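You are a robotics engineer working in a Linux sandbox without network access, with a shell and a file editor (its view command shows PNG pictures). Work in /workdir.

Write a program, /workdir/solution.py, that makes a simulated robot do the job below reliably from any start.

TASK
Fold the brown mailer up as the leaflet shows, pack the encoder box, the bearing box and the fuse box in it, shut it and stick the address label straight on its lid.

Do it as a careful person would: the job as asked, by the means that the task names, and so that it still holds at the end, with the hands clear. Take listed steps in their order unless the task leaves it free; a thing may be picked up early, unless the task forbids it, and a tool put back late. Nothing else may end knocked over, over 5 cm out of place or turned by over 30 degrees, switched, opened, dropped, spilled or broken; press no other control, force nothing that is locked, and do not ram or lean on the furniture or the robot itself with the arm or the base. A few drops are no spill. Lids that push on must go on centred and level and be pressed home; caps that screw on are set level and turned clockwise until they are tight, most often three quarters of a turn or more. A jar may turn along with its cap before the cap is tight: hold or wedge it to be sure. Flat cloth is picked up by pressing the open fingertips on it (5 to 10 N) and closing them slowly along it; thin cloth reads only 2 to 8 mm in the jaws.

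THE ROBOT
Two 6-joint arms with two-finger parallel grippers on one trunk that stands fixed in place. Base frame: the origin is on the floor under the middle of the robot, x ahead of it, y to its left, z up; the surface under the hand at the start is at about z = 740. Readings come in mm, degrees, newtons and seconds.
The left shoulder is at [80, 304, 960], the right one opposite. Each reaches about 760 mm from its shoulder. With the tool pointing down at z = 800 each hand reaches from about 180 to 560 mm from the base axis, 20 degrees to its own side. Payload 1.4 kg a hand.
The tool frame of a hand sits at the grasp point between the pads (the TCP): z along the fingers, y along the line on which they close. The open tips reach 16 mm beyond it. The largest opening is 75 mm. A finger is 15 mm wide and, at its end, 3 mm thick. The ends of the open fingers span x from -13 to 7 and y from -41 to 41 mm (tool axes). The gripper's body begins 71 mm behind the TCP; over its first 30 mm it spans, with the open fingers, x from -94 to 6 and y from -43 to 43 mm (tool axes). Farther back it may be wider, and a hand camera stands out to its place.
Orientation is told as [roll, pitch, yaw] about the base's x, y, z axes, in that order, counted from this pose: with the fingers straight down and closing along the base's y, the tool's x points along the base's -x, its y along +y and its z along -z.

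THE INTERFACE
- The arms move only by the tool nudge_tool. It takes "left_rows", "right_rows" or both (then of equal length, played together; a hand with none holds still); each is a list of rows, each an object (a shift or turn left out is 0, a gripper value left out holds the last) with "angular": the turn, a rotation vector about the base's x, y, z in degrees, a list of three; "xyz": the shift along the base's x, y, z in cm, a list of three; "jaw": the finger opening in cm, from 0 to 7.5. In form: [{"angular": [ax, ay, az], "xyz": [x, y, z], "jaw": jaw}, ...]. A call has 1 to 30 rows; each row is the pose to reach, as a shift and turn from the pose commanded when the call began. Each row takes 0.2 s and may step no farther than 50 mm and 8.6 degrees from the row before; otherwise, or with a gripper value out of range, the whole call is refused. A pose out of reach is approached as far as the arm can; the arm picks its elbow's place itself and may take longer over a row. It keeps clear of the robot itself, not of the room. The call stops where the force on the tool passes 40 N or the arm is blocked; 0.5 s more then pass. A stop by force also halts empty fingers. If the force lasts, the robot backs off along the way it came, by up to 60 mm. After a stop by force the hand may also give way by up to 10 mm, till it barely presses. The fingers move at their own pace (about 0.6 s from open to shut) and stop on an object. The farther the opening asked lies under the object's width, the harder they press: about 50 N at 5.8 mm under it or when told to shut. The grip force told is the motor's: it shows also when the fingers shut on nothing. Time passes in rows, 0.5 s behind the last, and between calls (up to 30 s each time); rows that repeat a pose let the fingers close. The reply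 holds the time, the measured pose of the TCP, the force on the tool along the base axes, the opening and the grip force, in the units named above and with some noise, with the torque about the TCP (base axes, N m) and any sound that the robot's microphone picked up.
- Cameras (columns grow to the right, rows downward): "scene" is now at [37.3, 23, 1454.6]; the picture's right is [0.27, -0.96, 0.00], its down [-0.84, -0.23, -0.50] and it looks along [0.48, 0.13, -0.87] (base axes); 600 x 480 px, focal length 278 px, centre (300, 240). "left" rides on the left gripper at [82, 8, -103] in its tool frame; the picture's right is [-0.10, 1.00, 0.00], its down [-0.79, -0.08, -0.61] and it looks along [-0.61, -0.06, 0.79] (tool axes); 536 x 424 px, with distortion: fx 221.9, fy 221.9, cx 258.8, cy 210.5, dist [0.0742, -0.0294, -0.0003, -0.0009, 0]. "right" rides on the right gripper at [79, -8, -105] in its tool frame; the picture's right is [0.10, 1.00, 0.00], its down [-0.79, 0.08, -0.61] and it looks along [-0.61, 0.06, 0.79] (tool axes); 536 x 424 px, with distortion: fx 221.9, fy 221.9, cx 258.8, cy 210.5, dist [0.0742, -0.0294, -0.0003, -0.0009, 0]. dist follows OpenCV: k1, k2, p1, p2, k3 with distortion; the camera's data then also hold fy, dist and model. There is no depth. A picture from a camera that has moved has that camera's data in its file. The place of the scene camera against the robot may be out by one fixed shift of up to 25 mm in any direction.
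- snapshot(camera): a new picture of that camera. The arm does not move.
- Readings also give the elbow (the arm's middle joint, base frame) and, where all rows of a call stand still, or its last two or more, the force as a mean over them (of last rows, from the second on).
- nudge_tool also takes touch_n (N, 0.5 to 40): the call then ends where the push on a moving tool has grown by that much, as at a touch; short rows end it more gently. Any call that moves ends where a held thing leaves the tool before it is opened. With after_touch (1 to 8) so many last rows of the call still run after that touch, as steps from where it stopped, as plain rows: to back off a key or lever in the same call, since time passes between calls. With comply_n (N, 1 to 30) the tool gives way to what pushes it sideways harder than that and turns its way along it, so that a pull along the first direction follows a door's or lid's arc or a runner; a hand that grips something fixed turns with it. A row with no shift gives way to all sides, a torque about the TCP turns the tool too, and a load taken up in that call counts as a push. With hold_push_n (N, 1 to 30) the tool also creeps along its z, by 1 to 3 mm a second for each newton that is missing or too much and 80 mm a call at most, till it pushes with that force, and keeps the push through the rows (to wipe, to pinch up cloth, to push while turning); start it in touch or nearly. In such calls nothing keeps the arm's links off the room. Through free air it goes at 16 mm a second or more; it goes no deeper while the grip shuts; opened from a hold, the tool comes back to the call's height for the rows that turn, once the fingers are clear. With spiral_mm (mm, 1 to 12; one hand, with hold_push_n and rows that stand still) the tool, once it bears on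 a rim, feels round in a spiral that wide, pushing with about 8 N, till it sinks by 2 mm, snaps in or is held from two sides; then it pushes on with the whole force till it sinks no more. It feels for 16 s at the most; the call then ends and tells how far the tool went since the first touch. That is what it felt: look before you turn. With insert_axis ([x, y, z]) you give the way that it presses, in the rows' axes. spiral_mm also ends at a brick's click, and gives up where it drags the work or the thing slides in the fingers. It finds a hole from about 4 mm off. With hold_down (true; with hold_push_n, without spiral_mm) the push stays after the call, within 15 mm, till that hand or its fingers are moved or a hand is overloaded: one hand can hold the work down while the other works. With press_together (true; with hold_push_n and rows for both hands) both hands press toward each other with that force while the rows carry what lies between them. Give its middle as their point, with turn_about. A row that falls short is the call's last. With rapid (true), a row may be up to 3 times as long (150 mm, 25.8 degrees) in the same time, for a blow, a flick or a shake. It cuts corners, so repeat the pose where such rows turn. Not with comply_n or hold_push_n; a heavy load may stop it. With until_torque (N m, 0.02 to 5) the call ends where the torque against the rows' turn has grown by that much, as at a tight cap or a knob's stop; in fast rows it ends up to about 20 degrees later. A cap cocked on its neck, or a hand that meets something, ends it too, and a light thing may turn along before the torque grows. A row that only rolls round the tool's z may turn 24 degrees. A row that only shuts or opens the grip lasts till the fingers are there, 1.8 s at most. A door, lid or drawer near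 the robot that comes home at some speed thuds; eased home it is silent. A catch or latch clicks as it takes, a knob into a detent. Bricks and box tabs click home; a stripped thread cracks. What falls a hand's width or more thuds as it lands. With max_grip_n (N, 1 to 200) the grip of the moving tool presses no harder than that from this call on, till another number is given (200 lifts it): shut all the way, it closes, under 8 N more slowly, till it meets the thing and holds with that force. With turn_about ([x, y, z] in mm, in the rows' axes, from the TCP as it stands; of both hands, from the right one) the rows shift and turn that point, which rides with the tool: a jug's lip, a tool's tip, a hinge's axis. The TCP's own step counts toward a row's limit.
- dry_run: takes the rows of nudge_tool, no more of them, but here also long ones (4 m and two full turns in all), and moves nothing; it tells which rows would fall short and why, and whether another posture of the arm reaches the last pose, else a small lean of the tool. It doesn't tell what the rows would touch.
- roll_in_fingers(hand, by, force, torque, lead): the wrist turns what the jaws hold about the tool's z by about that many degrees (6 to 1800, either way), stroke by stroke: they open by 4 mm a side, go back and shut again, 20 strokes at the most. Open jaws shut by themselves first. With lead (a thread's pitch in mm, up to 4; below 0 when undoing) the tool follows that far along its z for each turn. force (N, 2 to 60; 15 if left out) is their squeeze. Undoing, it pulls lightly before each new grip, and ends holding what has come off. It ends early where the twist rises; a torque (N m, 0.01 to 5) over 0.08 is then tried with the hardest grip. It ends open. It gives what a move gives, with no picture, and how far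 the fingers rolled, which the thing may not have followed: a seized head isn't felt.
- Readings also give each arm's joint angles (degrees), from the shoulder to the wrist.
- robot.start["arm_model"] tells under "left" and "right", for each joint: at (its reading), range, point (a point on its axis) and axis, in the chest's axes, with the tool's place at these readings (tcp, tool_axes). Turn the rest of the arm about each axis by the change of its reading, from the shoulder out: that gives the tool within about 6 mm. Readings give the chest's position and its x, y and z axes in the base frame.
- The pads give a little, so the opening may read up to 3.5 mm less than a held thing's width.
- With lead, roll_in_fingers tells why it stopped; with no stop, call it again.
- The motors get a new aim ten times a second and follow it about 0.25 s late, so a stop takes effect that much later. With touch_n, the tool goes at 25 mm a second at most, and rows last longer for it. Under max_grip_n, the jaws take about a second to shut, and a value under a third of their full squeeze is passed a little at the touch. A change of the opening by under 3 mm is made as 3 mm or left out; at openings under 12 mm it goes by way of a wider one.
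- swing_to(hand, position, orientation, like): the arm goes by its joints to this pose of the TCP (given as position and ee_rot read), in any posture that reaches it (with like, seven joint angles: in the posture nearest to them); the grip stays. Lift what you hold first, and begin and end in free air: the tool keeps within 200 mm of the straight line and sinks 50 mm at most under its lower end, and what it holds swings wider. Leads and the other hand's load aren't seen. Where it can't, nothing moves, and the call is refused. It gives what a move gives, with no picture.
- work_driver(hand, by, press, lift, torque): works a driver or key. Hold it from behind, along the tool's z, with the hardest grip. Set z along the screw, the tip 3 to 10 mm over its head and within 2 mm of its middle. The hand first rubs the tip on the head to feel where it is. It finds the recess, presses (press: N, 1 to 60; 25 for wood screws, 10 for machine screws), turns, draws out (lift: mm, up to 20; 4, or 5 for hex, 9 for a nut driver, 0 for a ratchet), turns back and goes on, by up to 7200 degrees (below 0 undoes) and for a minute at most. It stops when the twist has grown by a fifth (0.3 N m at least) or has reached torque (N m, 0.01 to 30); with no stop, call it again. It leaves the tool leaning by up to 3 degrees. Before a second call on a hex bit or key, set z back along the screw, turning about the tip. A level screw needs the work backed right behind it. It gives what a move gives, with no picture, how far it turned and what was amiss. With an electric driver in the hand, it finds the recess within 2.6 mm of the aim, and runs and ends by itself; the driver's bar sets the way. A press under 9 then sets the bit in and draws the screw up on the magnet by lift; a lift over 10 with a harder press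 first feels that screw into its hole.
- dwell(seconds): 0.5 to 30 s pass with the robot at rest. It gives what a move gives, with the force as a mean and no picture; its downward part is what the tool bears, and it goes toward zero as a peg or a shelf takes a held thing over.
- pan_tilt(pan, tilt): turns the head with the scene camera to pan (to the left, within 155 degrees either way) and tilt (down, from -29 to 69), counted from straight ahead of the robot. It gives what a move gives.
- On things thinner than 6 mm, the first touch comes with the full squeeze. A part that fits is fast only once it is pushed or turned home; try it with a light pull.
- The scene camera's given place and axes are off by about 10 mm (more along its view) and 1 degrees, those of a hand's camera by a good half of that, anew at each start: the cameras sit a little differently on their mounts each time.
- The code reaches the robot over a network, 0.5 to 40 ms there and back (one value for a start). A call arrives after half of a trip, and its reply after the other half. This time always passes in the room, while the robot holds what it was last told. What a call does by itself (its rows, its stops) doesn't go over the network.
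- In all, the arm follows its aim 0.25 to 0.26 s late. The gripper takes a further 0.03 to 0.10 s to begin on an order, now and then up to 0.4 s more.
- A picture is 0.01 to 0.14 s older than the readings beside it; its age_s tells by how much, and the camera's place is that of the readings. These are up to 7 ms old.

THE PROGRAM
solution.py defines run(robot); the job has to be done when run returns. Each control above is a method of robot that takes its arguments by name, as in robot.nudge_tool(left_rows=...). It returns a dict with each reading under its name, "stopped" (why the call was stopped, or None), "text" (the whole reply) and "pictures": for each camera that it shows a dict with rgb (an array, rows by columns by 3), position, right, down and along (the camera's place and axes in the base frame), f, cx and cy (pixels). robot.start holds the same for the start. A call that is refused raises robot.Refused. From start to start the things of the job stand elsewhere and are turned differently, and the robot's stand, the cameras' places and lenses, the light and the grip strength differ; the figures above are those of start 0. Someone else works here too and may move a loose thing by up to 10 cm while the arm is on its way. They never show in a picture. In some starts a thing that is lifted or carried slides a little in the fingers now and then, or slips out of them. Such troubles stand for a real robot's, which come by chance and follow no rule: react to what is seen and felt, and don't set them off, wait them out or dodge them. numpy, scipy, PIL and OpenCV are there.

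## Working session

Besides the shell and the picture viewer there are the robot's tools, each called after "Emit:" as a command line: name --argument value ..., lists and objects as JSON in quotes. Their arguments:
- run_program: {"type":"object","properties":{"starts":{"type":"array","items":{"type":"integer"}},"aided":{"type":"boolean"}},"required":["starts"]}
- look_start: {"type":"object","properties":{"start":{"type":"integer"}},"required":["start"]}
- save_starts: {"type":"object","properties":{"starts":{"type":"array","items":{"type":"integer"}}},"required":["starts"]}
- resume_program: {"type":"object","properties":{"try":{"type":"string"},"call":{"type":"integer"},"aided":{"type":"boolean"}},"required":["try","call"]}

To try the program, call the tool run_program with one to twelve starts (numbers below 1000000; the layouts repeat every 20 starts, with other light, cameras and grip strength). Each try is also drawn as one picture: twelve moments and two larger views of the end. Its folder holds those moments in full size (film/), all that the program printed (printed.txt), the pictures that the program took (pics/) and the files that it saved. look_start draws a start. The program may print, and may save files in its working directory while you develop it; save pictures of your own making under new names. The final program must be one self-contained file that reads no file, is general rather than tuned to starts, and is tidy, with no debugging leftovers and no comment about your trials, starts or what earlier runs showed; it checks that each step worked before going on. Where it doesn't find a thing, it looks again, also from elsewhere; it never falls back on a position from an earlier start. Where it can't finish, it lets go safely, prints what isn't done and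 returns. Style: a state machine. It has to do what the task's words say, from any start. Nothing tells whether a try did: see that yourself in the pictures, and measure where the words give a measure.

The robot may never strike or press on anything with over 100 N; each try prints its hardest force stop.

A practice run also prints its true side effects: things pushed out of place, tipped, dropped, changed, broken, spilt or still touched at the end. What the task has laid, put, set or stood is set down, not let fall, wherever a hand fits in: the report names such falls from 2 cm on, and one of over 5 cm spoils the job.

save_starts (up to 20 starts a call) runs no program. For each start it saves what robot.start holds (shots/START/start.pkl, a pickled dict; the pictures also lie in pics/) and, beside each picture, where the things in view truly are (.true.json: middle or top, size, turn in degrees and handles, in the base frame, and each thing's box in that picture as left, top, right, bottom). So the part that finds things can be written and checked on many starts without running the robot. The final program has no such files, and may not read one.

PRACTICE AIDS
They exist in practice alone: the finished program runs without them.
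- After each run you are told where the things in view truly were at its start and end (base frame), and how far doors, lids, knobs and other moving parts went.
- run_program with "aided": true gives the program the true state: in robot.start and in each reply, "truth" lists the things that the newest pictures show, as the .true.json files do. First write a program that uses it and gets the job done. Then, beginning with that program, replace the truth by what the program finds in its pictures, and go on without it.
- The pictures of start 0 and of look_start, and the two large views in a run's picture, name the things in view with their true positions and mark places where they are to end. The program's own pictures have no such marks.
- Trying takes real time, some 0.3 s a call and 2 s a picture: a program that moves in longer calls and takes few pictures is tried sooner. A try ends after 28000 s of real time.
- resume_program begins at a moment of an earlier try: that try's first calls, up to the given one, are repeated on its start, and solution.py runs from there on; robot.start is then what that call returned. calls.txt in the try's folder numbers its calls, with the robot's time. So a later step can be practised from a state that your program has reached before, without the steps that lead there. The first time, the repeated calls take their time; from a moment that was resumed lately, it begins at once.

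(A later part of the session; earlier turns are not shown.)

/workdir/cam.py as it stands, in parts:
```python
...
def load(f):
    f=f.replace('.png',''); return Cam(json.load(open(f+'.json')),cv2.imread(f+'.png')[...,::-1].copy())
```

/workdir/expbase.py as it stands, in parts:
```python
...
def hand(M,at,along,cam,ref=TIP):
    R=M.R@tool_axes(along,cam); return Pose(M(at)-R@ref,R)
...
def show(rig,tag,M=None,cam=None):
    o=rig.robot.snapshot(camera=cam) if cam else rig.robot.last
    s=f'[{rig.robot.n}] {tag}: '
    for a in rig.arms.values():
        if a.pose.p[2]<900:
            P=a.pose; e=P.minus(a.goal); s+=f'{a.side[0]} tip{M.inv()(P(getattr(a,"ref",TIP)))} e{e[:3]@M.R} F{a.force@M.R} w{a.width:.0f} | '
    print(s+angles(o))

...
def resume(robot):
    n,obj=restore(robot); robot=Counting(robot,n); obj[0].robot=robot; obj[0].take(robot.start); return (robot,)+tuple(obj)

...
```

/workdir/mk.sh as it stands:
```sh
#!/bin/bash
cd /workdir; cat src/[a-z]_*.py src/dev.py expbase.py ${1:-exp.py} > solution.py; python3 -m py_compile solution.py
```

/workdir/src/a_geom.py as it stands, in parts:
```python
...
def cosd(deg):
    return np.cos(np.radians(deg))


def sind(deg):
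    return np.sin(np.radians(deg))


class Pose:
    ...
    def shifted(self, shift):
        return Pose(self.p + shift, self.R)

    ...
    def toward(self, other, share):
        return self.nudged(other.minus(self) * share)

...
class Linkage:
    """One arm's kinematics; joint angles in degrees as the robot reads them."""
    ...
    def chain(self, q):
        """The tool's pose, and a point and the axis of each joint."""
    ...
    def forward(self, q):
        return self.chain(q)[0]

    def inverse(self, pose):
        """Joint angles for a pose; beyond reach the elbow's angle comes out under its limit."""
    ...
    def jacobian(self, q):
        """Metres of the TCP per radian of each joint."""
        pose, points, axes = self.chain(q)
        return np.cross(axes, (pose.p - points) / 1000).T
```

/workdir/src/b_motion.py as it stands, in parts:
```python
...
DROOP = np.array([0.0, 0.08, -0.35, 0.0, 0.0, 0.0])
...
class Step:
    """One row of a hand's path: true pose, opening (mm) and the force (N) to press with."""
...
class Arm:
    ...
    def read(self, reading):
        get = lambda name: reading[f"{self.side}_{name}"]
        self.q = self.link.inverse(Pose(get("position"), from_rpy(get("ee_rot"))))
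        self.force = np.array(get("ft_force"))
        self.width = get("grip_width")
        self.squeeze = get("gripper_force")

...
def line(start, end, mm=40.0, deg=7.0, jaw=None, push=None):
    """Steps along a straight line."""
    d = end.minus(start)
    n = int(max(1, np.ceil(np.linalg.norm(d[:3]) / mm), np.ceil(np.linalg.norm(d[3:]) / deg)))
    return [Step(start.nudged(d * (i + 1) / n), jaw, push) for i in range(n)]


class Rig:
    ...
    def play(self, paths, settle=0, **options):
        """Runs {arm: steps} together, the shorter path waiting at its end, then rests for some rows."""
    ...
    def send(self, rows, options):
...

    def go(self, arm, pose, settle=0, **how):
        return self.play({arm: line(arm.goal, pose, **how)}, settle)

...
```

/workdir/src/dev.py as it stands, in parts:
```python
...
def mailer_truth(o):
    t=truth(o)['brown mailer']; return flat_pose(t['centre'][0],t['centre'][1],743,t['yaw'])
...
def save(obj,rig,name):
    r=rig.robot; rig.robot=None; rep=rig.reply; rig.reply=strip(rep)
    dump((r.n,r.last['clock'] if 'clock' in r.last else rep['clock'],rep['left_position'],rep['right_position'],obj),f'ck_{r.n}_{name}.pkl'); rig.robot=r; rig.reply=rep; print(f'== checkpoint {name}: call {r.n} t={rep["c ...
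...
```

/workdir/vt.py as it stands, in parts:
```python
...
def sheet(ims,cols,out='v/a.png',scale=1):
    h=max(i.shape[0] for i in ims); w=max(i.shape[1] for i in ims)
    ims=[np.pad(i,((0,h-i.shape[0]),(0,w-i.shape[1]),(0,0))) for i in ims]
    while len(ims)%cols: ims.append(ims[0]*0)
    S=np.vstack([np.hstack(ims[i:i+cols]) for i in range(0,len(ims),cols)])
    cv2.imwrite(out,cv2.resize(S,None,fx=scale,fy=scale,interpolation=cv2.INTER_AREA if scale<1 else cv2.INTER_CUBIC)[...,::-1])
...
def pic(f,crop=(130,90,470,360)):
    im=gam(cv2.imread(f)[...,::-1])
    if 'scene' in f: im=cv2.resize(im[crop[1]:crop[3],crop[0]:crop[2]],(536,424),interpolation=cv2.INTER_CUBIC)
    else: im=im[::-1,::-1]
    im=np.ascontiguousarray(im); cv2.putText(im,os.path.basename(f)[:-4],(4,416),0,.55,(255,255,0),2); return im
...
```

Emit:
resume_program --try "014_start4" --call 57 --aided true

```text
start 4: the program ran to its end; ended at 191 s after 22 calls; force stops 0; side effects: parcel right side is still touched; parcel right roll is still touched; picture: runs/017_start4/film.png
truly, at the start (base frame, mm): brown mailer middle [381.0, 39.0, 741.0], turned -94.0 degrees; encoder box middle [578.0, 373.0, 748.0], turned 28.0 degrees; brown mailer inside top [385.0, 39.0, 743.0], turned -94.0 degrees; bearing box middle [576.0, 457.0, 748.0], turned 180.0 degrees; fuse box middle [517.0, 258.0, 748.0], turned -120.0 degrees; address label middle [377.0, -287.0, 815.0], turned -67.0 degrees; label feeder middle [420.0, -268.0, 777.0], turned -67.0 degrees; brown mailer right inner wall middle [368.0, -165.0, 741.0], turned to -0.0 degrees (shut 90.0, open 0.0); brown mailer right wall top middle [371.0, -126.0, 741.0], turned to -0.0 degrees (shut 90.0,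 open 0.0); brown mailer right outer wall middle [373.0, -86.0, 741.0], turned to -0.0 degrees (shut 90.0, open 0.0); brown mailer right front ear middle [293.0, -61.0, 741.0], turned to -0.0 degrees (shut 90.0, open 0.0); brown mailer right back ear middle [456.0, -71.0, 741.0], turned to 0.0 degrees (shut 90.0, open 0.0); brown mailer left inner wall middle [394.0, 242.0, 741.0], turned to -0.0 degrees (shut 90.0, open 0.0); brown mailer right lid wing middle [537.0, -74.0, 741.0], turned to 0.0 degrees (shut 90.0, open 0.0)
truly, at the end (base frame, mm): brown mailer middle [396.0, 26.0, 742.0], turned -102.0 degrees; encoder box middle [578.0, 373.0, 748.0], turned 28.0 degrees; brown mailer inside top [399.0, 25.0, 743.0], turned -102.0 degrees; bearing box middle [576.0, 457.0, 748.0], turned 180.0 degrees; fuse box middle [518.0, 258.0, 748.0], turned -119.0 degrees; address label middle [377.0, -287.0, 815.0], turned -67.0 degrees; brown mailer right wall top middle [361.0, -135.0, 741.0], turned to 1.6 degrees (shut 90.0, open 0.0); brown mailer right outer wall middle [369.0, -96.0, 741.0], turned to -0.0 degrees (shut 90.0, open 0.0); brown mailer right inner wall middle [353.0, -173.0, 743.0], turned to -0.0 degrees (shut 90.0, open 0.0); brown mailer right front ear middle [316.0, -64.0, 774.0], turned to -5.4 degrees (shut 90.0, open 0.0); brown mailer front wall middle [339.0, 38.0, 776.0], turned to 72.3 degrees (shut 90.0, open 0.0); brown mailer right back ear middle [453.0, -94.0, 743.0], turned to 1.3 degrees (shut 90.0, open 0.0); brown mailer left front ear middle [361.0, 141.0, 775.0], turned to -1.1 degrees (shut 90.0, open 0.0); label feeder middle [420.0, -268.0, 777.0], turned -67.0 degrees; brown mailer right lid wing middle [533.0, -109.0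, 748.0], turned to 0.2 degrees (shut 90.0, open 0.0); brown mailer back wall middle [477.0, 9.0, 743.0], turned to 2.3 degrees (shut 90.0, open 0.0)
truly, parts that move: brown mailer right inner wall turns from 90 (shut) to 0 (open) degrees: -0 at the start, -0 to -0 on the way, -0 at the end; brown mailer right wall top turns from 90 (shut) to 0 (open) degrees: -0 at the start, -0.1 to 2.1 on the way, 1.6 at the end; brown mailer right outer wall turns from 90 (shut) to 0 (open) degrees: -0 at the start, -0.4 to 0.6 on the way, -0 at the end; brown mailer right front ear turns from 90 (shut) to 0 (open) degrees: -0 at the start, -18 to -0 on the way, -5.4 at the end; brown mailer right back ear turns from 90 (shut) to 0 (open) degrees: 0 at the start, 0 to 1.3 on the way, 1.3 at the end; brown mailer left inner wall turns from 90 (shut) to 0 (open) degrees: -0 at the start, -0.1 to -0 on the way, -0.1 at the end; brown mailer right lid wing turns from 90 (shut) to 0 (open) degrees: 0 at the start, 0 to 0.2 on the way, 0.2 at the end; brown mailer front wall turns from 90 (shut) to 0 (open) degrees: 13.8 at the start, 13.8 to 138.1 on the way, 72.3 at the end
1.3  8.7 -6.8] F[-1.  -2.4 -0.1] w0 | r tip[150.6  -6.9  -6.7] e[ 0.5 -6.6 -1.7] F[-1.1  3.2 16.2] w70 | M[382, 33, 742] -97 t0 F=15 Rt=1
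[64] at45: l tip[-18.3 -93.2  27.9] e[  1.6   3.4 -11.8] F[ 1.3 -2.9 -4.1] w0 | r tip[150.9  -5.3  -6.1] e[ 0.8 -4.9 -1.1] F[-2.  2. 17.] w70 | M[387, 31, 746] -99 t2 F=32 Rt=2
[66] at90: l tip[-18.  -58.1  50. ] e[  1.9  -2.8 -14.3] F[-2.3 -6.   1.5] w0 | r tip[151.3  -5.3  -6.1] e[ 1.2 -5.  -1.1] F[-2.6  2.2 16.2] w70 | M[392, 28, 742] -101 t0 F=64 Rt=2
[67]   back: l tip[-19.8 -91.   21.6] e[ 0.2 10.  -9.9] F[-0.6  0.6  2.8] w0 | r tip[151.3  -5.3  -6.1] e[ 1.2 -4.9 -1.1] F[-2.5  2.3 17. ] w70 | M[392, 28, 742] -101 t0 F=31 Rt=2 Rbe=1
[68] at110: l tip[-16.3 -35.   55.9] e[ 3.6 -1.5 -7.8] F[-2.1 -6.8  2.3] w0 | r tip[151.3  -5.3  -6.1] e[ 1.2 -4.9 -1.1] F[-1.6  2.9 17.2] w70 | M[395, 27, 742] -102 t0 F=84 B=2 Rt=2 Rfe=-5 Rbe=1
[69]   back: l tip[-18.3 -89.6  23. ] e[ 1.7 11.3 -8.5] F[-0.5  1.6  1.1] w0 | r tip[151.3  -5.4  -6.1] e[ 1.2 -5.  -1.1] F[-1.7  2.  17.6] w70 | M[395, 27, 742] -102 t0 F=41 Rt=2 Rfe=-1 Rbe=1
[70] at130: l tip[-17.8 -23.3  48.4] e[ 2.1 -9.3 -7.1] F[-2.4 -8.6  2.8] w0 | r tip[151.2  -5.4  -6.1] e[ 1.1 -5.1 -1.1] F[-2.3  3.1 16.4] w70 | M[395, 27, 742] -102 t0 F=96 B=2 Rt=2 Rfe=-18 Rbe=1
[71]   back: l tip[-17.8 -89.1  23.2] e[ 2.2 11.9 -8.3] F[-0.1  0.2  2.6] w0 | r tip[152.   -6.   -6.1] e[ 2.  -5.6 -1.1] F[-2.1  2.4 16.6] w70 | M[395, 27, 742] -102 t0 F=49 Rt=2 Rfe=-3 Rbe=1
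[73] at150: l tip[-22.1 -14.6  41.2] e[ -1.7 -16.3   0. ] F[-4.1 -9.1  2.7] w0 | r tip[152.1  -5.7  -6. ] e[ 2.3 -5.1 -1.1] F[-1.1  0.5 17.7] w70 | M[396, 26, 742] -102 t0 F=108 B=3 Rt=2 Rfe=-3 Rbe=1
[74]   back: l tip[-20.2 -90.2  22. ] e[-0.1 10.7 -9.6] F[0.8 1.3 2.5] w0 | r tip[152.  -6.  -6.] e[ 2.2 -5.4 -1.1] F[-1.7  3.7 16.5] w70 | M[396, 26, 743] -102 t1 F=57 B=2 Rt=2 Rfe=-3 Rbe=1
[75] at175: l tip[-16.1   9.3  35.1] e[ 3.9 -4.9 18.1] F[-3.7 -9.9  9.5] w0 | r tip[151.3  -5.8  -4.9] e[ 2.1 -4.9 -0.1] F[-1.8  0.8 19.4] w70 | M[396, 26, 742] -102 t0 F=138 B=2 Lfe=-4 Rt=2 Rfe=-5 Rbe=1
[76]   back: l tip[-18.5 -90.3  22.7] e[ 1.6 10.6 -8.9] F[-0.2  0.8  2.4] w0 | r tip[151.4  -6.1  -6. ] e[ 1.4 -5.6 -1. ] F[-2.3  2.2 16.1] w70 | M[396, 26, 742] -102 t0 F=72 B=2 Lfe=-1 Rt=2 Rfe=-5 Rbe=1
[79] later: l tip[-11.4 -85.2  89.7] e[ 8.1 15.5 -2. ] F[-0.1 -0.  -2.1] w0 | r tip[151.4  -6.1  -6. ] e[ 1.4 -5.6 -1. ] F[-1.4  1.3 16.4] w70 | M[396, 26, 742] -102 t0 F=72 B=2 Lfe=-1 Rt=2 Rfe=-5 Rbe=1
== checkpoint front: call 79 t=170.9
```

```bash
cd /workdir; python3 - <<'E'
import json
d=json.load(open('shots/4/pics/000_scene.true.json')) if True else 0
for t in (d if isinstance(d,list) else d.get('things',d)):
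    print({k:v for k,v in t.items() if k not in('box',)})
E
cat > exp.py <<'E'
def run(robot):
    robot,rig,M=resume(robot); L,R=rig.left,rig.right
    M=mailer_truth(robot.snapshot(camera='scene'))
    H=hand(M,[200,0,0],[-.4,0,-1],X)
    def P(v,z,u=40): return hand(M,[u,v,z],[.45,.2,-1],-X)
    rig.play({R:line(R.goal,R.goal.shifted(Z*40))+line(R.goal.shifted(Z*40),H.shifted(Z*30)),L:line(L.goal,P(-95,55))})
    rig.play({R:line(R.goal,H.shifted(-Z*8),mm=8)+[Step(H.shifted(-Z*5),push=-Z*28)]},settle=2); show(rig,'hold',M)
    def arc(a,r=58,off=4): 
        n=M.R@[0,sind(a),cosd(a)]
        return Step(P(-46.5-r*cosd(a)-off*sind(a),r*sind(a)-off*cosd(a)),push=n*np.interp(a,[72,140,180],[0,8,11]))
    a0=60
    for a in (120,150,165,180):
        rig.play({L:[arc(b) for b in np.arange(a0+5,a+1,5)]},settle=2); show(rig,f'at{a}',M,'scene' if a==180 else None); a0=a
    rig.play({L:[arc(b) for b in np.arange(175,59,-5)]},settle=2); show(rig,'back',M)
    M=mailer_truth(robot.snapshot(camera='scene'))
    save((rig,M),rig,'f90')
    # reverse
    rig.play({L:line(L.goal,P(-80,100))+line(P(-80,100),P(-25,100))+line(P(-25,100),P(-25,55))})
    def back(a,r=55): return Step(P(-46.5-r*cosd(a)+6*sind(a),r*sind(a)+6*cosd(a)),push=-(M.R@[0,sind(a),cosd(a)])*np.interp(a,[0,90],[8,0]))
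    for a in (75,55,25):
        rig.play({L:[back(b) for b in np.arange(105,a-1,-5)]},settle=2); show(rig,f'rev{a}',M)
        rig.play({L:[back(b) for b in np.arange(a,116,10)]},settle=2); show(rig,f'  free',M)
E
./mk.sh
```

```text
{'name': 'brown mailer', 'centre': [381.0, 39.0, 741.0], 'size': [176.0, 93.0, 3.0], 'yaw': -94.0, 'tilt': 0, 'foot_top_z': [740.0, 743.0]}
{'name': 'encoder box', 'centre': [578.0, 373.0, 748.0], 'size': [85.0, 52.0, 16.0], 'yaw': 28.0, 'tilt': 0, 'foot_top_z': [740.0, 756.0]}
{'name': 'brown mailer inside', 'top': [385.0, 39.0, 743.0], 'size': [132.0, 66.0], 'yaw': -94.0}
{'name': 'bearing box', 'centre': [576.0, 457.0, 748.0], 'size': [75.0, 48.0, 16.0], 'yaw': 180.0, 'tilt': 0, 'foot_top_z': [740.0, 756.0]}
{'name': 'fuse box', 'centre': [517.0, 258.0, 748.0], 'size': [65.0, 42.0, 16.0], 'yaw': -120.0, 'tilt': 0, 'foot_top_z': [740.0, 756.0]}
{'name': 'address label', 'centre': [377.0, -287.0, 815.0], 'size': [55.0, 72.0, 0.0], 'yaw': -67.0, 'tilt': 0, 'foot_top_z': [815.0, 816.0]}
{'name': 'label feeder', 'centre': [420.0, -268.0, 777.0], 'size': [120.0, 118.0, 75.0], 'yaw': -67.0, 'tilt': 0, 'foot_top_z': [740.0, 815.0]}
{'name': 'brown mailer right inner wall', 'centre': [368.0, -165.0, 741.0], 'handles': [[367.0, -193.0, 741.0]], 'moves': 'turns', 'axis': [-1.0, 0.06, 0.0], 'pivot': [371.0, -129.0, 741.0], 'now': -0.0, 'shut_open': [90.0, 0.0]}
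{'name': 'brown mailer right wall top', 'centre': [371.0, -126.0, 741.0], 'moves': 'turns', 'axis': [-1.0, 0.06, 0.0], 'pivot': [371.0, -122.0, 741.0], 'now': -0.0, 'shut_open': [90.0, 0.0]}
{'name': 'brown mailer right outer wall', 'centre': [373.0, -86.0, 741.0], 'moves': 'turns', 'axis': [-1.0, 0.06, 0.0], 'pivot': [376.0, -49.0, 741.0], 'now': -0.0, 'shut_open': [90.0, 0.0]}
{'name': 'brown mailer right front ear', 'centre': [293.0, -61.0, 741.0], 'handles': [[296.0, -76.0, 741.0]], 'moves': 'turns', 'axis': [-1.0, 0.06, 0.0], 'pivot': [292.0, -41.0, 741.0], 'now': -0.0, 'shut_open': [90.0, 0.0]}
{'name': 'brown mailer right back ear', 'centre': [456.0, -71.0, 741.0], 'handles': [[451.0, -85.0, 741.0]], 'moves': 'turns', 'axis': [-1.0, 0.06, 0.0], 'pivot': [459.0, -51.0, 741.0], 'now': 0.0, 'shut_open': [90.0, 0.0]}
{'name': 'brown mailer left inner wall', 'centre': [394.0, 242.0, 741.0], 'handles': [[395.0, 271.0, 741.0]], 'moves': 'turns', 'axis': [1.0, -0.06, 0.0], 'pivot': [391.0, 207.0, 741.0], 'now': -0.0, 'shut_open': [90.0, 0.0]}
{'name': 'brown mailer right lid wing', 'centre': [537.0, -74.0, 741.0], 'handles': [[542.0, -104.0, 741.0]], 'moves': 'turns', 'axis': [-1.0, 0.06, 0.0], 'pivot': [539.0, -48.0, 741.0], 'now': 0.0, 'shut_open': [90.0, 0.0]}
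```

Emit:
resume_program --try "017_start4" --call 79 --aided true

```text
start 4: the program ran to its end; ended at 229 s after 17 calls; force stops 0; side effects: parcel right inner is still touched; parcel label feed is still touched; picture: runs/018_start4/film.png
truly, at the start (base frame, mm): brown mailer middle [381.0, 39.0, 741.0], turned -94.0 degrees; encoder box middle [578.0, 373.0, 748.0], turned 28.0 degrees; brown mailer inside top [385.0, 39.0, 743.0], turned -94.0 degrees; bearing box middle [576.0, 457.0, 748.0], turned 180.0 degrees; fuse box middle [517.0, 258.0, 748.0], turned -120.0 degrees; address label middle [377.0, -287.0, 815.0], turned -67.0 degrees; label feeder middle [420.0, -268.0, 777.0], turned -67.0 degrees; brown mailer right inner wall middle [368.0, -165.0, 741.0], turned to -0.0 degrees (shut 90.0, open 0.0); brown mailer right wall top middle [371.0, -126.0, 741.0], turned to -0.0 degrees (shut 90.0, open 0.0); brown mailer right outer wall middle [373.0, -86.0, 741.0], turned to -0.0 degrees (shut 90.0, open 0.0); brown mailer right front ear middle [293.0, -61.0, 741.0], turned to -0.0 degrees (shut 90.0, open 0.0); brown mailer right back ear middle [456.0, -71.0, 741.0], turned to 0.0 degrees (shut 90.0, open 0.0); brown mailer left inner wall middle [394.0, 242.0, 741.0], turned to -0.0 degrees (shut 90.0, open 0.0); brown mailer right lid wing middle [537.0, -74.0, 741.0], turned to 0.0 degrees (shut 90.0, open 0.0)
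truly, at the end (base frame, mm): brown mailer middle [384.0, 27.0, 742.0], turned -101.0 degrees; encoder box middle [578.0, 373.0, 748.0], turned 28.0 degrees; brown mailer inside top [388.0, 26.0, 743.0], turned -101.0 degrees; bearing box middle [576.0, 457.0, 748.0], turned 180.0 degrees; fuse box middle [529.0, 259.0, 748.0], turned -106.0 degrees; address label middle [377.0, -287.0, 815.0], turned -67.0 degrees; brown mailer right inner wall middle [347.0, -174.0, 741.0], turned to 0.9 degrees (shut 90.0, open 0.0); brown mailer right wall top middle [354.0, -135.0, 741.0], turned to -0.7 degrees (shut 90.0, open 0.0); brown mailer right outer wall middle [361.0, -96.0, 742.0], turned to -0.1 degrees (shut 90.0, open 0.0); brown mailer front wall middle [314.0, 40.0, 768.0], turned to 47.0 degrees (shut 90.0, open 0.0); brown mailer back wall middle [466.0, 11.0, 742.0], turned to -0.3 degrees (shut 90.0, open 0.0); brown mailer right front ear middle [294.0, -63.0, 765.0], turned to -7.1 degrees (shut 90.0, open 0.0); brown mailer right back ear middle [445.0, -92.0, 742.0], turned to 1.2 degrees (shut 90.0, open 0.0); label feeder middle [420.0, -269.0, 777.0], turned -67.0 degrees; brown mailer left front ear middle [332.0, 143.0, 765.0], turned to -7.4 degrees (shut 90.0, open 0.0); brown mailer left back ear middle [484.0, 115.0, 742.0], turned to 0.4 degrees (shut 90.0, open 0.0)
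truly, parts that move: brown mailer right inner wall turns from 90 (shut) to 0 (open) degrees: -0 at the start, -0 to 2.1 on the way, 0.9 at the end; brown mailer right wall top turns from 90 (shut) to 0 (open) degrees: -0 at the start, -0.9 to 2.1 on the way, -0.7 at the end; brown mailer right outer wall turns from 90 (shut) to 0 (open) degrees: -0 at the start, -3.9 to 0.6 on the way, -0.1 at the end; brown mailer right front ear turns from 90 (shut) to 0 (open) degrees: -0 at the start, -74.2 to -0 on the way, -7.1 at the end; brown mailer right back ear turns from 90 (shut) to 0 (open) degrees: 0 at the start, 0 to 1.3 on the way, 1.2 at the end; brown mailer left inner wall turns from 90 (shut) to 0 (open) degrees: -0 at the start, -0.1 to -0 on the way, -0.1 at the end; brown mailer right lid wing turns from 90 (shut) to 0 (open) degrees: 0 at the start, 0 to 0.2 on the way, 0.2 at the end; brown mailer front wall turns from 90 (shut) to 0 (open) degrees: 13.8 at the start, 13.8 to 163 on the way, 47 at the end
/ck_79_front.pkl 9.2
[82] hold: l tip[ 41.7 -79.9  49.2] e[ 1.6 14.1 -6.1] F[-1.3 -3.8  0.9] w0 | r tip[191.7   0.5  -5.7] e[-8.1  0.4 -0.8] F[-5.3  1.8 21.4] w70 | M[393, 24, 742] -102 t0 F=72 B=2 Lfe=-1 Rfe=-5 Rbe=1
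[83] at120: l tip[40.3 -6.1 45.3] e[ 0.3 13.9 -7.1] F[-1.3 -8.6  3.2] w0 | r tip[191.7   0.5  -5.8] e[-8.1  0.4 -0.9] F[-5.2  2.2 22.3] w70 | M[393, 24, 742] -102 t0 F=138 B=2 Lfe=-4 Rfe=-6 Rbe=1
[84] at150: l tip[41.6  6.6 37.6] e[1.5 4.4 5. ] F[ -3.8 -13.8  17.8] w0 | r tip[191.6   0.4  -5.9] e[-8.2  0.4 -1. ] F[-5.8  1.8 21.9] w70 | M[401, 21, 741] -105 t0 F=147 B=3 Lfe=-19 Rfe=-20 Rbe=1
[85] at165: l tip[41.7 10.6 31.5] e[ 1.8  1.9 12.5] F[ -4.4 -15.   24.5] w0 | r tip[191.5   0.5  -6. ] e[-8.2  0.5 -1.1] F[-5.2  1.4 21.7] w70 | M[402, 21, 741] -105 t0 F=153 B=3 Lfe=-35 Rfe=-35 Rbe=1
[87] at180: l tip[41.2 14.4 19.1] e[ 1.2  2.5 15. ] F[-4.3 -9.6 28. ] w0 | r tip[191.5   0.5  -6. ] e[-8.2  0.5 -1.1] F[-5.2  1.5 22.5] w70 | M[402, 21, 741] -105 t0 F=163 B=3 Lid=2 Lfe=-74 Rfe=-74 Rbe=1
[88] back: l tip[ 38.8 -64.9  40. ] e[-1.1 13.1 -8.4] F[ 2.   3.7 -1.9] w0 | r tip[191.5   0.1  -5.9] e[-8.2  0.  -0.9] F[-4.8  0.7 23.1] w69 | M[402, 21, 742] -105 t0 F=93 B=3 Lfe=-38 Rfe=-38 Rbe=1
== checkpoint f90: call 89 t=210.4
[91] rev75: l tip[ 39.4 -45.4  44.9] e[-0.5  8.8 -9.9] F[ 1.   5.1 -1.3] w0 | r tip[188.    3.   -5.8] e[-8.1 -0.4 -0.9] F[-3.8  1.3 22.6] w70 | M[401, 21, 743] -105 t0 F=76 B=3 Lfe=-38 Ro=-1 Ri=1 Rfe=-38 Rbe=1
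[92]   free: l tip[39.6 -6.6 41.8] e[-0.4 10.5 -5.7] F[-0.5 -5.9  1.3] w0 | r tip[188.    3.   -5.8] e[-8.1 -0.4 -0.9] F[-4.3  0.9 23.1] w70 | M[401, 21, 743] -105 t0 F=76 B=3 Lfe=-38 Ro=-1 Ri=1 Rfe=-38 Rbe=1
[93] rev55: l tip[ 38.9 -65.6  39.4] e[-1.1  6.9 -9.2] F[ 1.8  4.6 -0.2] w0 | r tip[187.9   2.3  -6.2] e[-8.3 -1.1 -1.3] F[-5.2  1.6 22.4] w70 | M[396, 23, 746] -104 t0 F=61 Lfe=-27 Ro=-4 Rt=2 Ri=2 Rfe=-29 Rbe=1
[94]   free: l tip[38.2 -7.4 40.9] e[-1.8  9.7 -6.6] F[-1.7 -4.7  0.7] w0 | r tip[188.    2.2  -6.3] e[-8.2 -1.1 -1.4] F[-4.2  2.6 23.5] w70 | M[396, 23, 742] -103 t0 F=74 B=1 Lfe=-28 Ro=-1 Ri=1 Rfe=-29 Rbe=1
[95] rev25: l tip[ 38.5 -90.7  14.7] e[ -1.4   2.8 -14.1] F[0.8 1.9 3.6] w0 | r tip[188.6  -0.1  -6.2] e[-7.5 -3.2 -1.3] F[-5.6  2.5 22.6] w70 | M[384, 27, 742] -101 t0 F=16 Lfe=-2 Rt=-1 Ri=1 Rfe=-2 Rbe=1
[96]   free: l tip[37.1 -5.9 41.1] e[-2.9 11.2 -6.4] F[-0.5 -5.5  0.6] w0 | r tip[188.8   0.   -6.3] e[-7.4 -3.2 -1.4] F[-5.9  2.3 22.6] w70 | M[384, 27, 742] -101 t0 F=47 Lfe=-7 Rt=-1 Ri=1 Rfe=-7 Rbe=1
```

```bash
cd /workdir && ls runs/018_start4/film runs/018_start4/pics | tr '\n' ' '; python3 - <<'E'
from vt import *
fs=sorted(glob.glob('runs/018_start4/pics/*scene.png'))
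f2=sorted(glob.glob('runs/018_start4/film/*.png'))
print(cv2.imread(f2[0]).shape)
sheet([pic(f,(190,140,420,330)) for f in fs[-3:]],3,scale=.9)
E
```

```text
runs/018_start4/film: 00_101s.png 01_122s.png 02_137s.png 03_149s.png 04_157s.png 05_167s.png 06_191s.png 07_192s.png 08_203s.png 09_205s.png 10_222s.png 11_229s.png  runs/018_start4/pics: 106_scene.json 106_scene.png 107_scene.json 107_scene.png 115_scene.json 115_scene.png 117_scene.json 117_scene.png (400, 640, 3)
```

View /workdir/v/a.png

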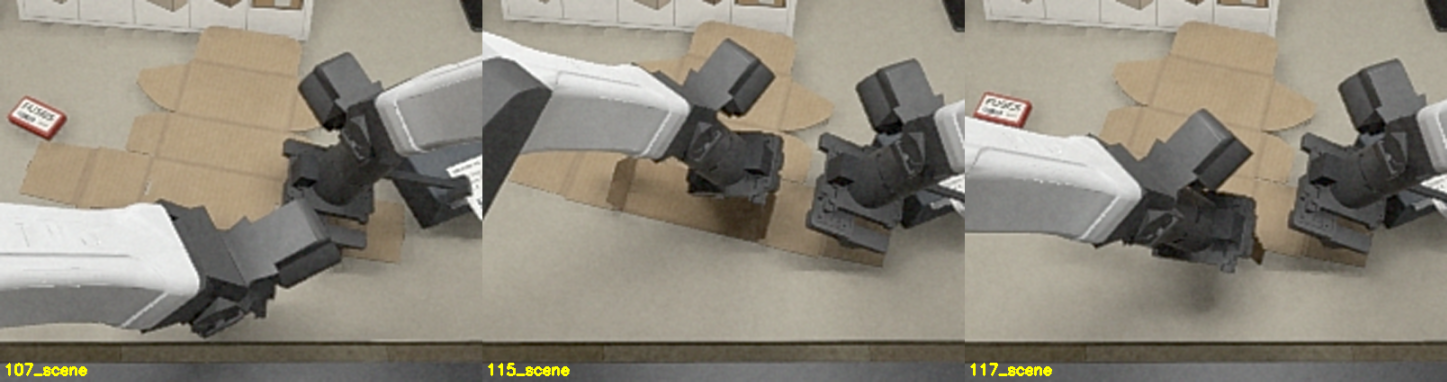

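View /workdir/runs/018_start4/film.png

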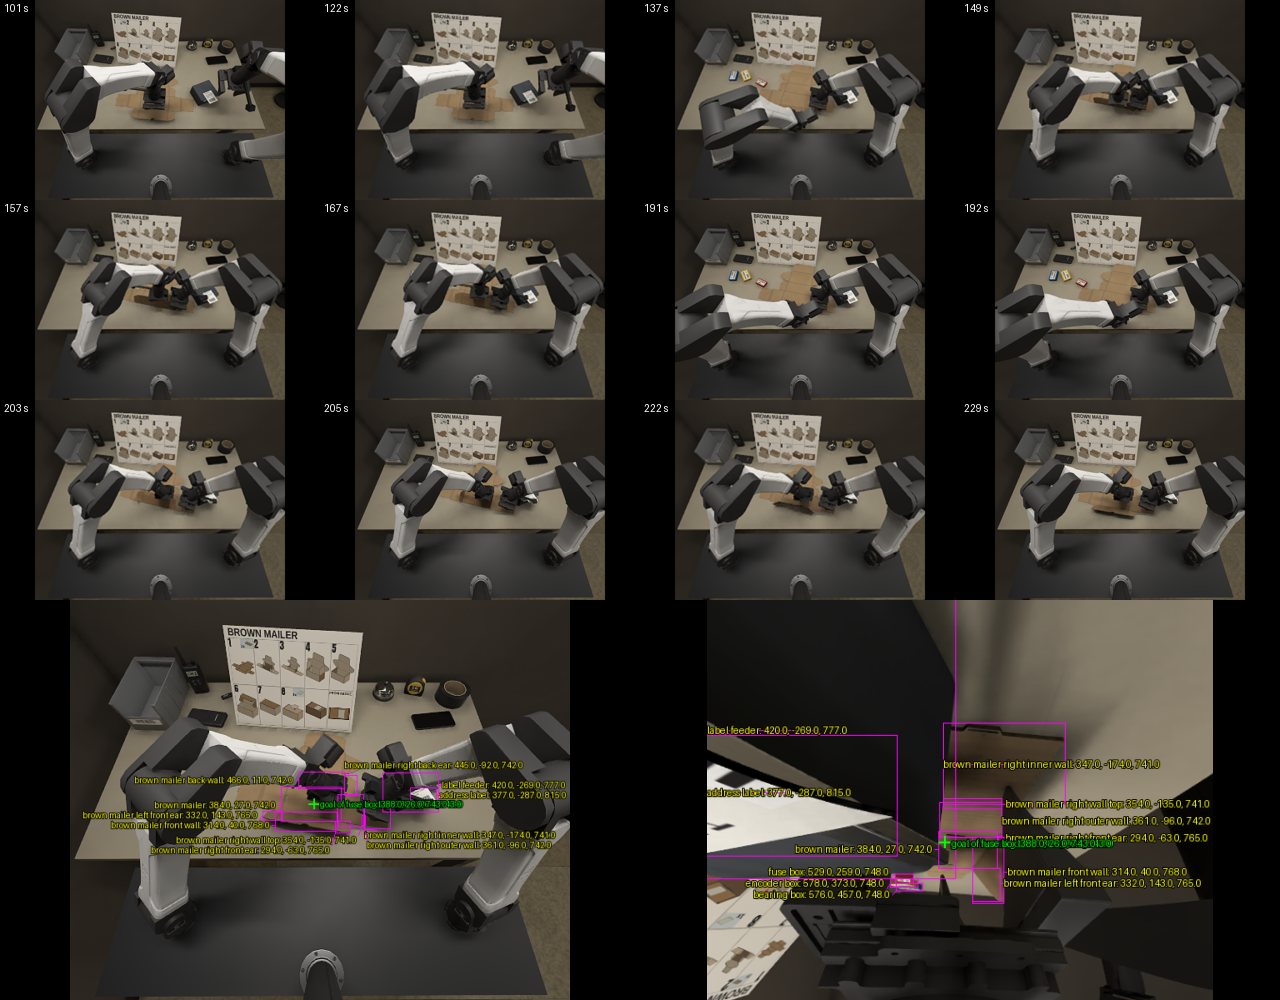

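```bash
cd /workdir && python3 - <<'E'
from vt import *
lg=pickle.load(open('runs/014_start4/log.pkl','rb'))[:-2]
L=Linkage('left'); D=[];T=[]
for s,qc,q,F,Tq in lg:
    p,pts,ax=L.chain(q); tau=L.jacobian(q).T@F+ax@Tq
    D.append(np.degrees(np.radians(qc-q))); T.append(tau)
D=np.array(D);T=np.array(T)
np.set_printoptions(precision=2)
for j in range(6):
    A=np.c_[np.radians(D[:,j]),np.ones(len(D))]; c=np.linalg.lstsq(A,T[:,j],rcond=None)[0]; print(j,c,np.std(A@c-T[:,j]))
print(np.c_[D,T][:14])
import pickle
d=pickle.load(open('runs/004_start4/fric.pkl','rb')); print(type(d),len(d)); print(d[0] if not isinstance(d,dict) else d.keys())
E
```

```text
0 [-48.74   0.3 ] 0.30704475931540637
1 [-45.09  -2.4 ] 1.0572633864465244
2 [-85.37   0.23] 0.3690474661774313
3 [-15.55  -0.84] 0.8987672287464982
4 [-10.39  -0.08] 0.21303844515418613
5 [-10.01  -0.  ] 0.06750446010704766
[[  0.28   1.12  -1.14  -0.63   0.29  -0.74  -0.2    0.52   1.84   1.35   0.03   0.23]
 [ -0.16   2.47   1.47  -3.29   0.1   -0.13   0.71  -3.06  -1.33   0.39   0.02   0.1 ]
 [ -0.36   5.13   2.52  -6.42  -3.57  -1.13   0.92  -7.26  -3.26   0.65   0.69   0.17]
 [ -0.65   4.77   2.14  -5.65  -3.79  -0.68   1.    -7.37  -3.28   0.66   0.71   0.13]
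 [ -1.04   6.26   0.56 -16.42   0.22  -4.98   1.39  -7.28  -0.55   4.31  -0.4    0.89]
 [ -0.19   1.81   1.58  -8.56   0.59  -1.77   0.03  -4.75  -2.93   0.19  -0.08   0.1 ]
 [  0.22   1.07   1.64  -4.7   -0.49   0.55   0.2   -3.73  -2.54  -0.29   0.39  -0.08]
 [ -0.51   4.17   1.1   -5.66  -3.83  -1.6    0.48  -4.78  -0.58   1.8    0.49   0.34]
 [ -1.12   6.2    0.59 -16.25  -0.12  -5.17   1.25  -7.16  -0.58   4.19  -0.38   0.95]
 [ -0.15   1.57   1.89 -10.64   0.56  -1.5    0.26  -4.66  -2.29   0.84  -0.2    0.2 ]
 [  0.37   0.92   1.69  -4.61  -0.48   0.6    0.43  -3.63  -2.6   -0.38   0.23  -0.1 ]
 [ -0.43   4.24   1.76  -5.12  -3.93  -1.62   0.8   -6.35  -2.71   0.79   0.51   0.28]
 [ -1.09   6.05   0.98 -16.66   0.18  -4.48   1.5   -7.17  -0.91   3.86  -0.45   0.77]
 [ -0.27   1.33   1.62  -9.3    0.69  -0.75   0.62  -3.89  -1.99   0.64  -0.2    0.12]]
<class 'list'> 188
('start', {'left': (array([254. , 587. , 953.5]), array([[-1.  , -0.01,  0.01],
       [-0.01,  1.  ,  0.02],
       [-0.01,  0.02, -1.  ]])), 'right': (array([ 294.6, -399.7,  947.9]), array([[-1.  ,  0.01, -0.04],
       [ 0.01,  1.  , -0.01],
       [ 0.04, -0.01, -1.  ]]))}, {'stopped': None, 'text': 'clock: 0.0\nleft_position: [254.0, 587.0, 953.5]\nleft_ee_rot: [0.9, -0.5, 0.8]\nleft_ft_force: [-1.0, -0.2, 0.2]\nleft_ft_torque: [0.01, -0.01, 0.0]\nleft_grip_width: 75.0\nleft_gripper_force: 0.1\nleft_joint angles: [-50.2, 21.6, 0.0, 84.7, 72.7, 90.2, -49.5]\nleft_elbow: [135.0, 390.1, 1205.0]\nright_position: [294.6, -399.7, 947.9]\nright_ee_rot: [-0.4, 2.2, -0.7]\nright_ft_force: [-0.2, 0.0, 0.5]\nright_ft_torque: [-0.03, 0.02, -0.01]\nright_grip_width: 75.0\nright_gripper_force: 0.0\nright_joint angles: [-19.2, 7.5, 0.0, 104.3, 70.2, 91.0, -18.5]\nright_elbow: [110.9, -318.0, 1222.1]\nchest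 position: [0.1, 0.0, 960.1]\nchest axes: [[1.0, 0.0004, 0.0], [-0.0004, 1.0, 0.0], [0.0, 0.0, 1.0]]\nhead pan, tilt: [0.5, 63.4]', 'clock': 0.0, 'left_position': [254.0, 587.0, 953.5], 'left_ee_rot': [0.9, -0.5, 0.8], 'left_ft_force': [-1.0, -0.2, 0.2], 'left_ft_torque': [0.01, -0.01, 0.0], 'left_grip_width': 75.0, 'left_gripper_force': 0.1, 'left_joint angles': [-50.2, 21.6, 0.0, 84.7, 72.7, 90.2, -49.5], 'left_elbow': [135.0, 390.1, 1205.0], 'right_position': [294.6, -399.7, 947.9], 'right_ee_rot': [-0.4, 2.2, -0.7], 'right_ft_force': [-0.2, 0.0, 0.5], 'right_ft_torque': [-0.03, 0.02, -0.01], 'right_grip_width': 75.0, 'right_gripper_force': 0.0, 'right_joint angles': [-19.2, 7.5, 0.0, 104.3, 70.2, 91.0, -18.5], 'right_elbow': [110.9, -318.0, 1222.1], 'chest position': [0.1, 0.0, 960.1], 'chest axes': [[1.0, 0.0004, 0.0], [-0.0004, 1.0, 0.0], [0.0, 0.0, 1.0]], 'head pan, tilt': [0.5, 63.4], 'arm_model': {'left': {'at': [-50.24, 21.62, 0.0, 84.69, 72.72, 90.21, -49.5], 'range': [[-148.0, 173.0], [-88.0, 118.0], [0.0, 0.0], [2.0, 175.0], [-88.0, 88.0], [2.0, 178.0], [-118.0, 118.0]], 'point': [[60.0, 300.0, -40.9], [72.8, 315.4, 0.0], [72.8, 315.4, 0.0], [135.0, 390.1, 245.4], [296.2, 583.9, 234.2], [322.2, 615.2, 160.9], [297.2, 585.4, 124.9]], 'axis': [[0.0, 0.0, -1.0], [-0.7688, 0.6395, 0.0], [0.0, 0.0, 0.0], [-0.7688, 0.6395, 0.0], [-0.7688, 0.6395, 0.0], [0.6395, 0.7687, 0.0169], [-0.008, -0.0153, 0.9999]], 'slides': [False, False, False, False, False, False, False], 'tcp': [254.3, 586.8, -6.4], 'tool_axes': [[-0.9999, -0.0129, -0.0082], [-0.013, 0.9998, 0.0152], [0.008, 0.0153, -0.9999]]}, 'right': {'at': [-19.24, 7.49, 0.0, 104.29, 70.19, 91.04, -18.54], 'range': [[-148.0, 173.0], [-88.0, 118.0], [0.0, 0.0], [2.0, 175.0], [-88.0, 88.0], [2.0, 178.0], [-118.0, 118.0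]], 'point': [[60.0, -300.0, -40.9], [78.9, -306.6, 0.0], [78.9, -306.6, 0.0], [111.4, -317.9, 261.7], [347.2, -400.2, 226.6], [382.0, -412.4, 151.2], [343.4, -399.6, 117.3]], 'axis': [[0.0, 0.0, 1.0], [0.3296, 0.9441, 0.0], [0.0, 0.0, 0.0], [0.3296, 0.9441, 0.0], [0.3296, 0.9441, 0.0], [-0.9436, 0.3294, 0.0344], [-0.0385, -0.0059, -0.9992]], 'slides': [False, False, False, False, False, False, False], 'tcp': [294.4, -399.9, -11.9], 'tool_axes': [[-0.9992, 0.0121, 0.0384], [0.0119, 0.9999, -0.0063], [-0.0385, -0.0059, -0.9992]]}}})
```

```bash
cd /workdir && python3 - <<'E'
s=open('src/b_motion.py').read()
s=s.replace('''    def go(self, arm''','''    def resync(self, arm):
        """After a stop the robot sets its own command: finds it again by rocking the joints in free air."""
        middle, misses = arm.link.inverse(arm.command), []
        for sway in (-2.5, 2.5):
            aim = middle + sway * np.array([0.5, -0.8, 1, -1, 1, 1])
            halfway = arm.command.toward(arm.link.forward(aim), 0.5)
            self.send([{arm: (pose, None)} for pose in [halfway] + [arm.link.forward(aim)] * 3], {})
            misses.append(arm.q + DROOP - aim)
        arm.command = arm.link.forward(aim + np.mean(misses, 0))
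        arm.goal = arm.pose

    def go(self, arm''')
open('src/b_motion.py','w').write(s)
E
cat > exp.py <<'E'
def run(robot):
    robot,rig,M=resume(robot); L,R=rig.left,rig.right
    M=mailer_truth(robot.snapshot(camera='scene'))
    def P(v,z,u=40): return hand(M,[u,v,z],[.45,.2,-1],-X)
    rig.go(L,P(-105,45),settle=2); show(rig,'away',M)
    rig.go(L,P(-105,140),settle=2); show(rig,'away',M)
    rig.resync(L); rig.go(L,P(-100,135,-30),settle=3); show(rig,'sync',M,'scene')
    for i in range(3): robot.dwell(seconds=5); show(rig,'later',M)
    # fold the left front ear inward with the closed fingers
    def E(a,r=28,z=50): return hand(M,[-86-r*cosd(a)-6*sind(a),-48+r*sind(a)-6*cosd(a),z],[0,0,-1],[-cosd(a*.4-30),sind(a*.4-30),0])
    rig.go(L,E(-65,z=110)); rig.go(L,E(-65),mm=20,settle=1); show(rig,'ear0',M,'left')
    for a0,a in ((-65,0),(0,60),(60,100),(100,130)):
        rig.play({L:[Step(E(b)) for b in np.arange(a0+10,a+1,10)]},settle=2); show(rig,f'ear{a}',M,'left' if a>50 else None)
    rig.play({L:[Step(E(b)) for b in np.arange(120,-1,-10)]},settle=2); show(rig,f'back',M,'left')
    save((rig,M),rig,'ear')
E
./mk.sh
```

```text
(no output)
```

Emit:
resume_program --try "018_start4" --call 89 --aided true

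```text
start 4: the program ran to its end; ended at 249 s after 22 calls; force stops 0; side effects: parcel right inner is still touched; parcel label feed is still touched; parcel left front ear is still touched; picture: runs/019_start4/film.png
truly, at the start (base frame, mm): brown mailer middle [381.0, 39.0, 741.0], turned -94.0 degrees; encoder box middle [578.0, 373.0, 748.0], turned 28.0 degrees; brown mailer inside top [385.0, 39.0, 743.0], turned -94.0 degrees; bearing box middle [576.0, 457.0, 748.0], turned 180.0 degrees; fuse box middle [517.0, 258.0, 748.0], turned -120.0 degrees; address label middle [377.0, -287.0, 815.0], turned -67.0 degrees; label feeder middle [420.0, -268.0, 777.0], turned -67.0 degrees; brown mailer right inner wall middle [368.0, -165.0, 741.0], turned to -0.0 degrees (shut 90.0, open 0.0); brown mailer right wall top middle [371.0, -126.0, 741.0], turned to -0.0 degrees (shut 90.0, open 0.0); brown mailer right outer wall middle [373.0, -86.0, 741.0], turned to -0.0 degrees (shut 90.0, open 0.0); brown mailer right front ear middle [293.0, -61.0, 741.0], turned to -0.0 degrees (shut 90.0, open 0.0); brown mailer right back ear middle [456.0, -71.0, 741.0], turned to 0.0 degrees (shut 90.0, open 0.0); brown mailer left inner wall middle [394.0, 242.0, 741.0], turned to -0.0 degrees (shut 90.0, open 0.0); brown mailer right lid wing middle [537.0, -74.0, 741.0], turned to 0.0 degrees (shut 90.0, open 0.0)
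truly, at the end (base frame, mm): brown mailer middle [401.0, 21.0, 742.0], turned -105.0 degrees; encoder box middle [578.0, 373.0, 748.0], turned 28.0 degrees; brown mailer inside top [405.0, 20.0, 744.0], turned -105.0 degrees; bearing box middle [576.0, 457.0, 748.0], turned 180.0 degrees; fuse box middle [529.0, 259.0, 748.0], turned -106.0 degrees; address label middle [377.0, -287.0, 815.0], turned -67.0 degrees; brown mailer right inner wall middle [349.0, -176.0, 741.0], turned to 1.0 degrees (shut 90.0, open 0.0); brown mailer left front ear middle [382.0, 134.0, 777.0], turned to -23.4 degrees (shut 90.0, open 0.0); brown mailer right wall top middle [359.0, -138.0, 741.0], turned to -0.0 degrees (shut 90.0, open 0.0); brown mailer right outer wall middle [369.0, -100.0, 742.0], turned to -1.2 degrees (shut 90.0, open 0.0); brown mailer left outer wall middle [433.0, 142.0, 742.0], turned to 0.5 degrees (shut 90.0, open 0.0); brown mailer left wall top middle [444.0, 180.0, 742.0], turned to 0.1 degrees (shut 90.0, open 0.0); brown mailer front wall middle [363.0, 31.0, 777.0], turned to 101.6 degrees (shut 90.0, open 0.0); brown mailer right front ear middle [325.0, -63.0, 779.0], turned to -38.4 degrees (shut 90.0, open 0.0); brown mailer right back ear middle [453.0, -102.0, 745.0], turned to 1.2 degrees (shut 90.0, open 0.0); label feeder middle [420.0, -269.0, 777.0], turned -67.0 degrees
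truly, parts that move: brown mailer right inner wall turns from 90 (shut) to 0 (open) degrees: -0 at the start, -0 to 1 on the way, 1 at the end; brown mailer right wall top turns from 90 (shut) to 0 (open) degrees: -0 at the start, -0.8 to 1.6 on the way, -0 at the end; brown mailer right outer wall turns from 90 (shut) to 0 (open) degrees: -0 at the start, -1.2 to -0 on the way, -1.2 at the end; brown mailer right front ear turns from 90 (shut) to 0 (open) degrees: -0 at the start, -74.2 to -0 on the way, -38.4 at the end; brown mailer right back ear turns from 90 (shut) to 0 (open) degrees: 0 at the start, 0 to 1.3 on the way, 1.2 at the end; brown mailer left inner wall turns from 90 (shut) to 0 (open) degrees: -0 at the start, -0 to -0 on the way, 0 at the end; brown mailer right lid wing turns from 90 (shut) to 0 (open) degrees: 0 at the start, 0 to 0.2 on the way, 0.2 at the end; brown mailer front wall turns from 90 (shut) to 0 (open) degrees: 72.3 at the start, 72.2 to 163 on the way, 101.6 at the end
start4/ck_89_f90.pkl 0.1
[91] away: l tip[  34.3 -100.1   34.8] e[ -5.4   4.5 -10.2] F[ 1.9  3.4 -1.6] w0 | r tip[188.    3.   -5.9] e[-8.2 -0.4 -0.9] F[-5.2  1.1 22.8] w69 | M[402, 21, 742] -105 t0 F=93 Lfe=-38 Rfe=-38 Rbe=1
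[92] away: l tip[ 39.2 -91.3 136.6] e[-0.9 12.9 -3.6] F[ 0.4  0.2 -3. ] w0 | r tip[188.    3.   -5.9] e[-8.2 -0.4 -0.9] F[-5.   0.2 23.3] w69 | M[402, 21, 742] -105 t0 F=93 B=3 Lfe=-38 Rfe=-38 Rbe=1
[96] sync: l tip[ -33.9 -100.8  136.8] e[-3.9 -0.8  1.8] F[2.2 3.1 0.4] w0 | r tip[188.    3.1  -5.8] e[-8.1 -0.3 -0.9] F[-4.6  0.5 22.3] w69 | M[402, 21, 742] -105 t0 F=93 B=3 Lfe=-38 Rfe=-38 Rbe=1
[97] later: l tip[ -33.9 -100.8  136.8] e[-3.9 -0.8  1.8] F[2.2 3.1 0.4] w0 | r tip[188.    3.1  -5.8] e[-8.1 -0.3 -0.9] F[-4.6  0.5 22.3] w69 | M[401, 21, 742] -105 t0 F=93 B=3 Lfe=-38 Rfe=-38 Rbe=1
[98] later: l tip[ -33.9 -100.8  136.8] e[-3.9 -0.8  1.8] F[2.2 3.1 0.4] w0 | r tip[188.    3.1  -5.8] e[-8.1 -0.3 -0.9] F[-4.6  0.5 22.3] w69 | M[401, 21, 742] -105 t0 F=93 B=3 Lfe=-38 Rfe=-38 Rbe=1
[99] later: l tip[ -33.9 -100.8  136.8] e[-3.9 -0.8  1.8] F[2.2 3.1 0.4] w0 | r tip[188.    3.1  -5.8] e[-8.1 -0.3 -0.9] F[-4.6  0.5 22.3] w69 | M[401, 21, 742] -105 t0 F=93 B=3 Lfe=-38 Rfe=-38 Rbe=1
[102] ear0: l tip[-92.8 -76.7  49.8] e[-0.3 -0.9 -0.2] F[-0.3  0.7  1.6] w0 | r tip[188.    2.9  -5.8] e[-8.1 -0.5 -0.9] F[-5.7  1.2 22.1] w70 | M[401, 21, 742] -105 t0 F=93 Lfe=-38 Rfe=-38 Rbe=1
[103] ear0: l tip[-111.1  -59.1   52.3] e[ 2.3 -2.7  2.3] F[ 0.5 -5.8  0.5] w0 | r tip[188.    2.9  -5.9] e[-8.1 -0.5 -1. ] F[-4.8  1.3 22.4] w70 | M[401, 21, 742] -105 t0 F=99 Lfe=-26 Ri=1 Rfe=-38 Rbe=1
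[105] ear60: l tip[-108.4  -36.8   51.9] e[-3.1 -9.6  1.9] F[-3.6 -7.   0.6] w0 | r tip[188.    2.9  -5.9] e[-8.1 -0.5 -1. ] F[-4.8  2.  22.1] w70 | M[401, 21, 742] -105 t0 F=110 Lfe=-9 Ri=1 Rfe=-38 Rbe=1
[107] ear100: l tip[-89.  -27.6  51.5] e[-1.8 -7.9  1.5] F[-0.8 -2.1  0. ] w0 | r tip[188.    2.9  -5.9] e[-8.1 -0.5 -1. ] F[-4.7  1.1 22.9] w70 | M[401, 21, 742] -105 t0 F=120 Lfe=-17 Rt=-1 Ri=1 Rfe=-38 Rbe=1
[109] ear130: l tip[-74.2 -29.5  47.6] e[-1.5 -6.5 -2.4] F[ 1.6  5.  -0.7] w0 | r tip[188.1   2.9  -5.9] e[-8.  -0.5 -1. ] F[-4.7  1.2 22.5] w70 | M[401, 21, 742] -105 t0 F=118 B=3 Lfe=-24 Rt=-1 Ri=1 Rfe=-38 Rbe=1
[111] back: l tip[-108.9  -55.4   47.6] e[ 4.9 -1.3 -2.4] F[ 1.4  5.  -1.1] w0 | r tip[188.1   2.8  -5.9] e[-8.  -0.6 -1. ] F[-4.6  2.  22.1] w70 | M[401, 21, 742] -105 t0 F=102 Lfe=-23 Ro=-1 Ri=1 Rfe=-38 Rbe=1
== checkpoint ear: call 111 t=249.4
```

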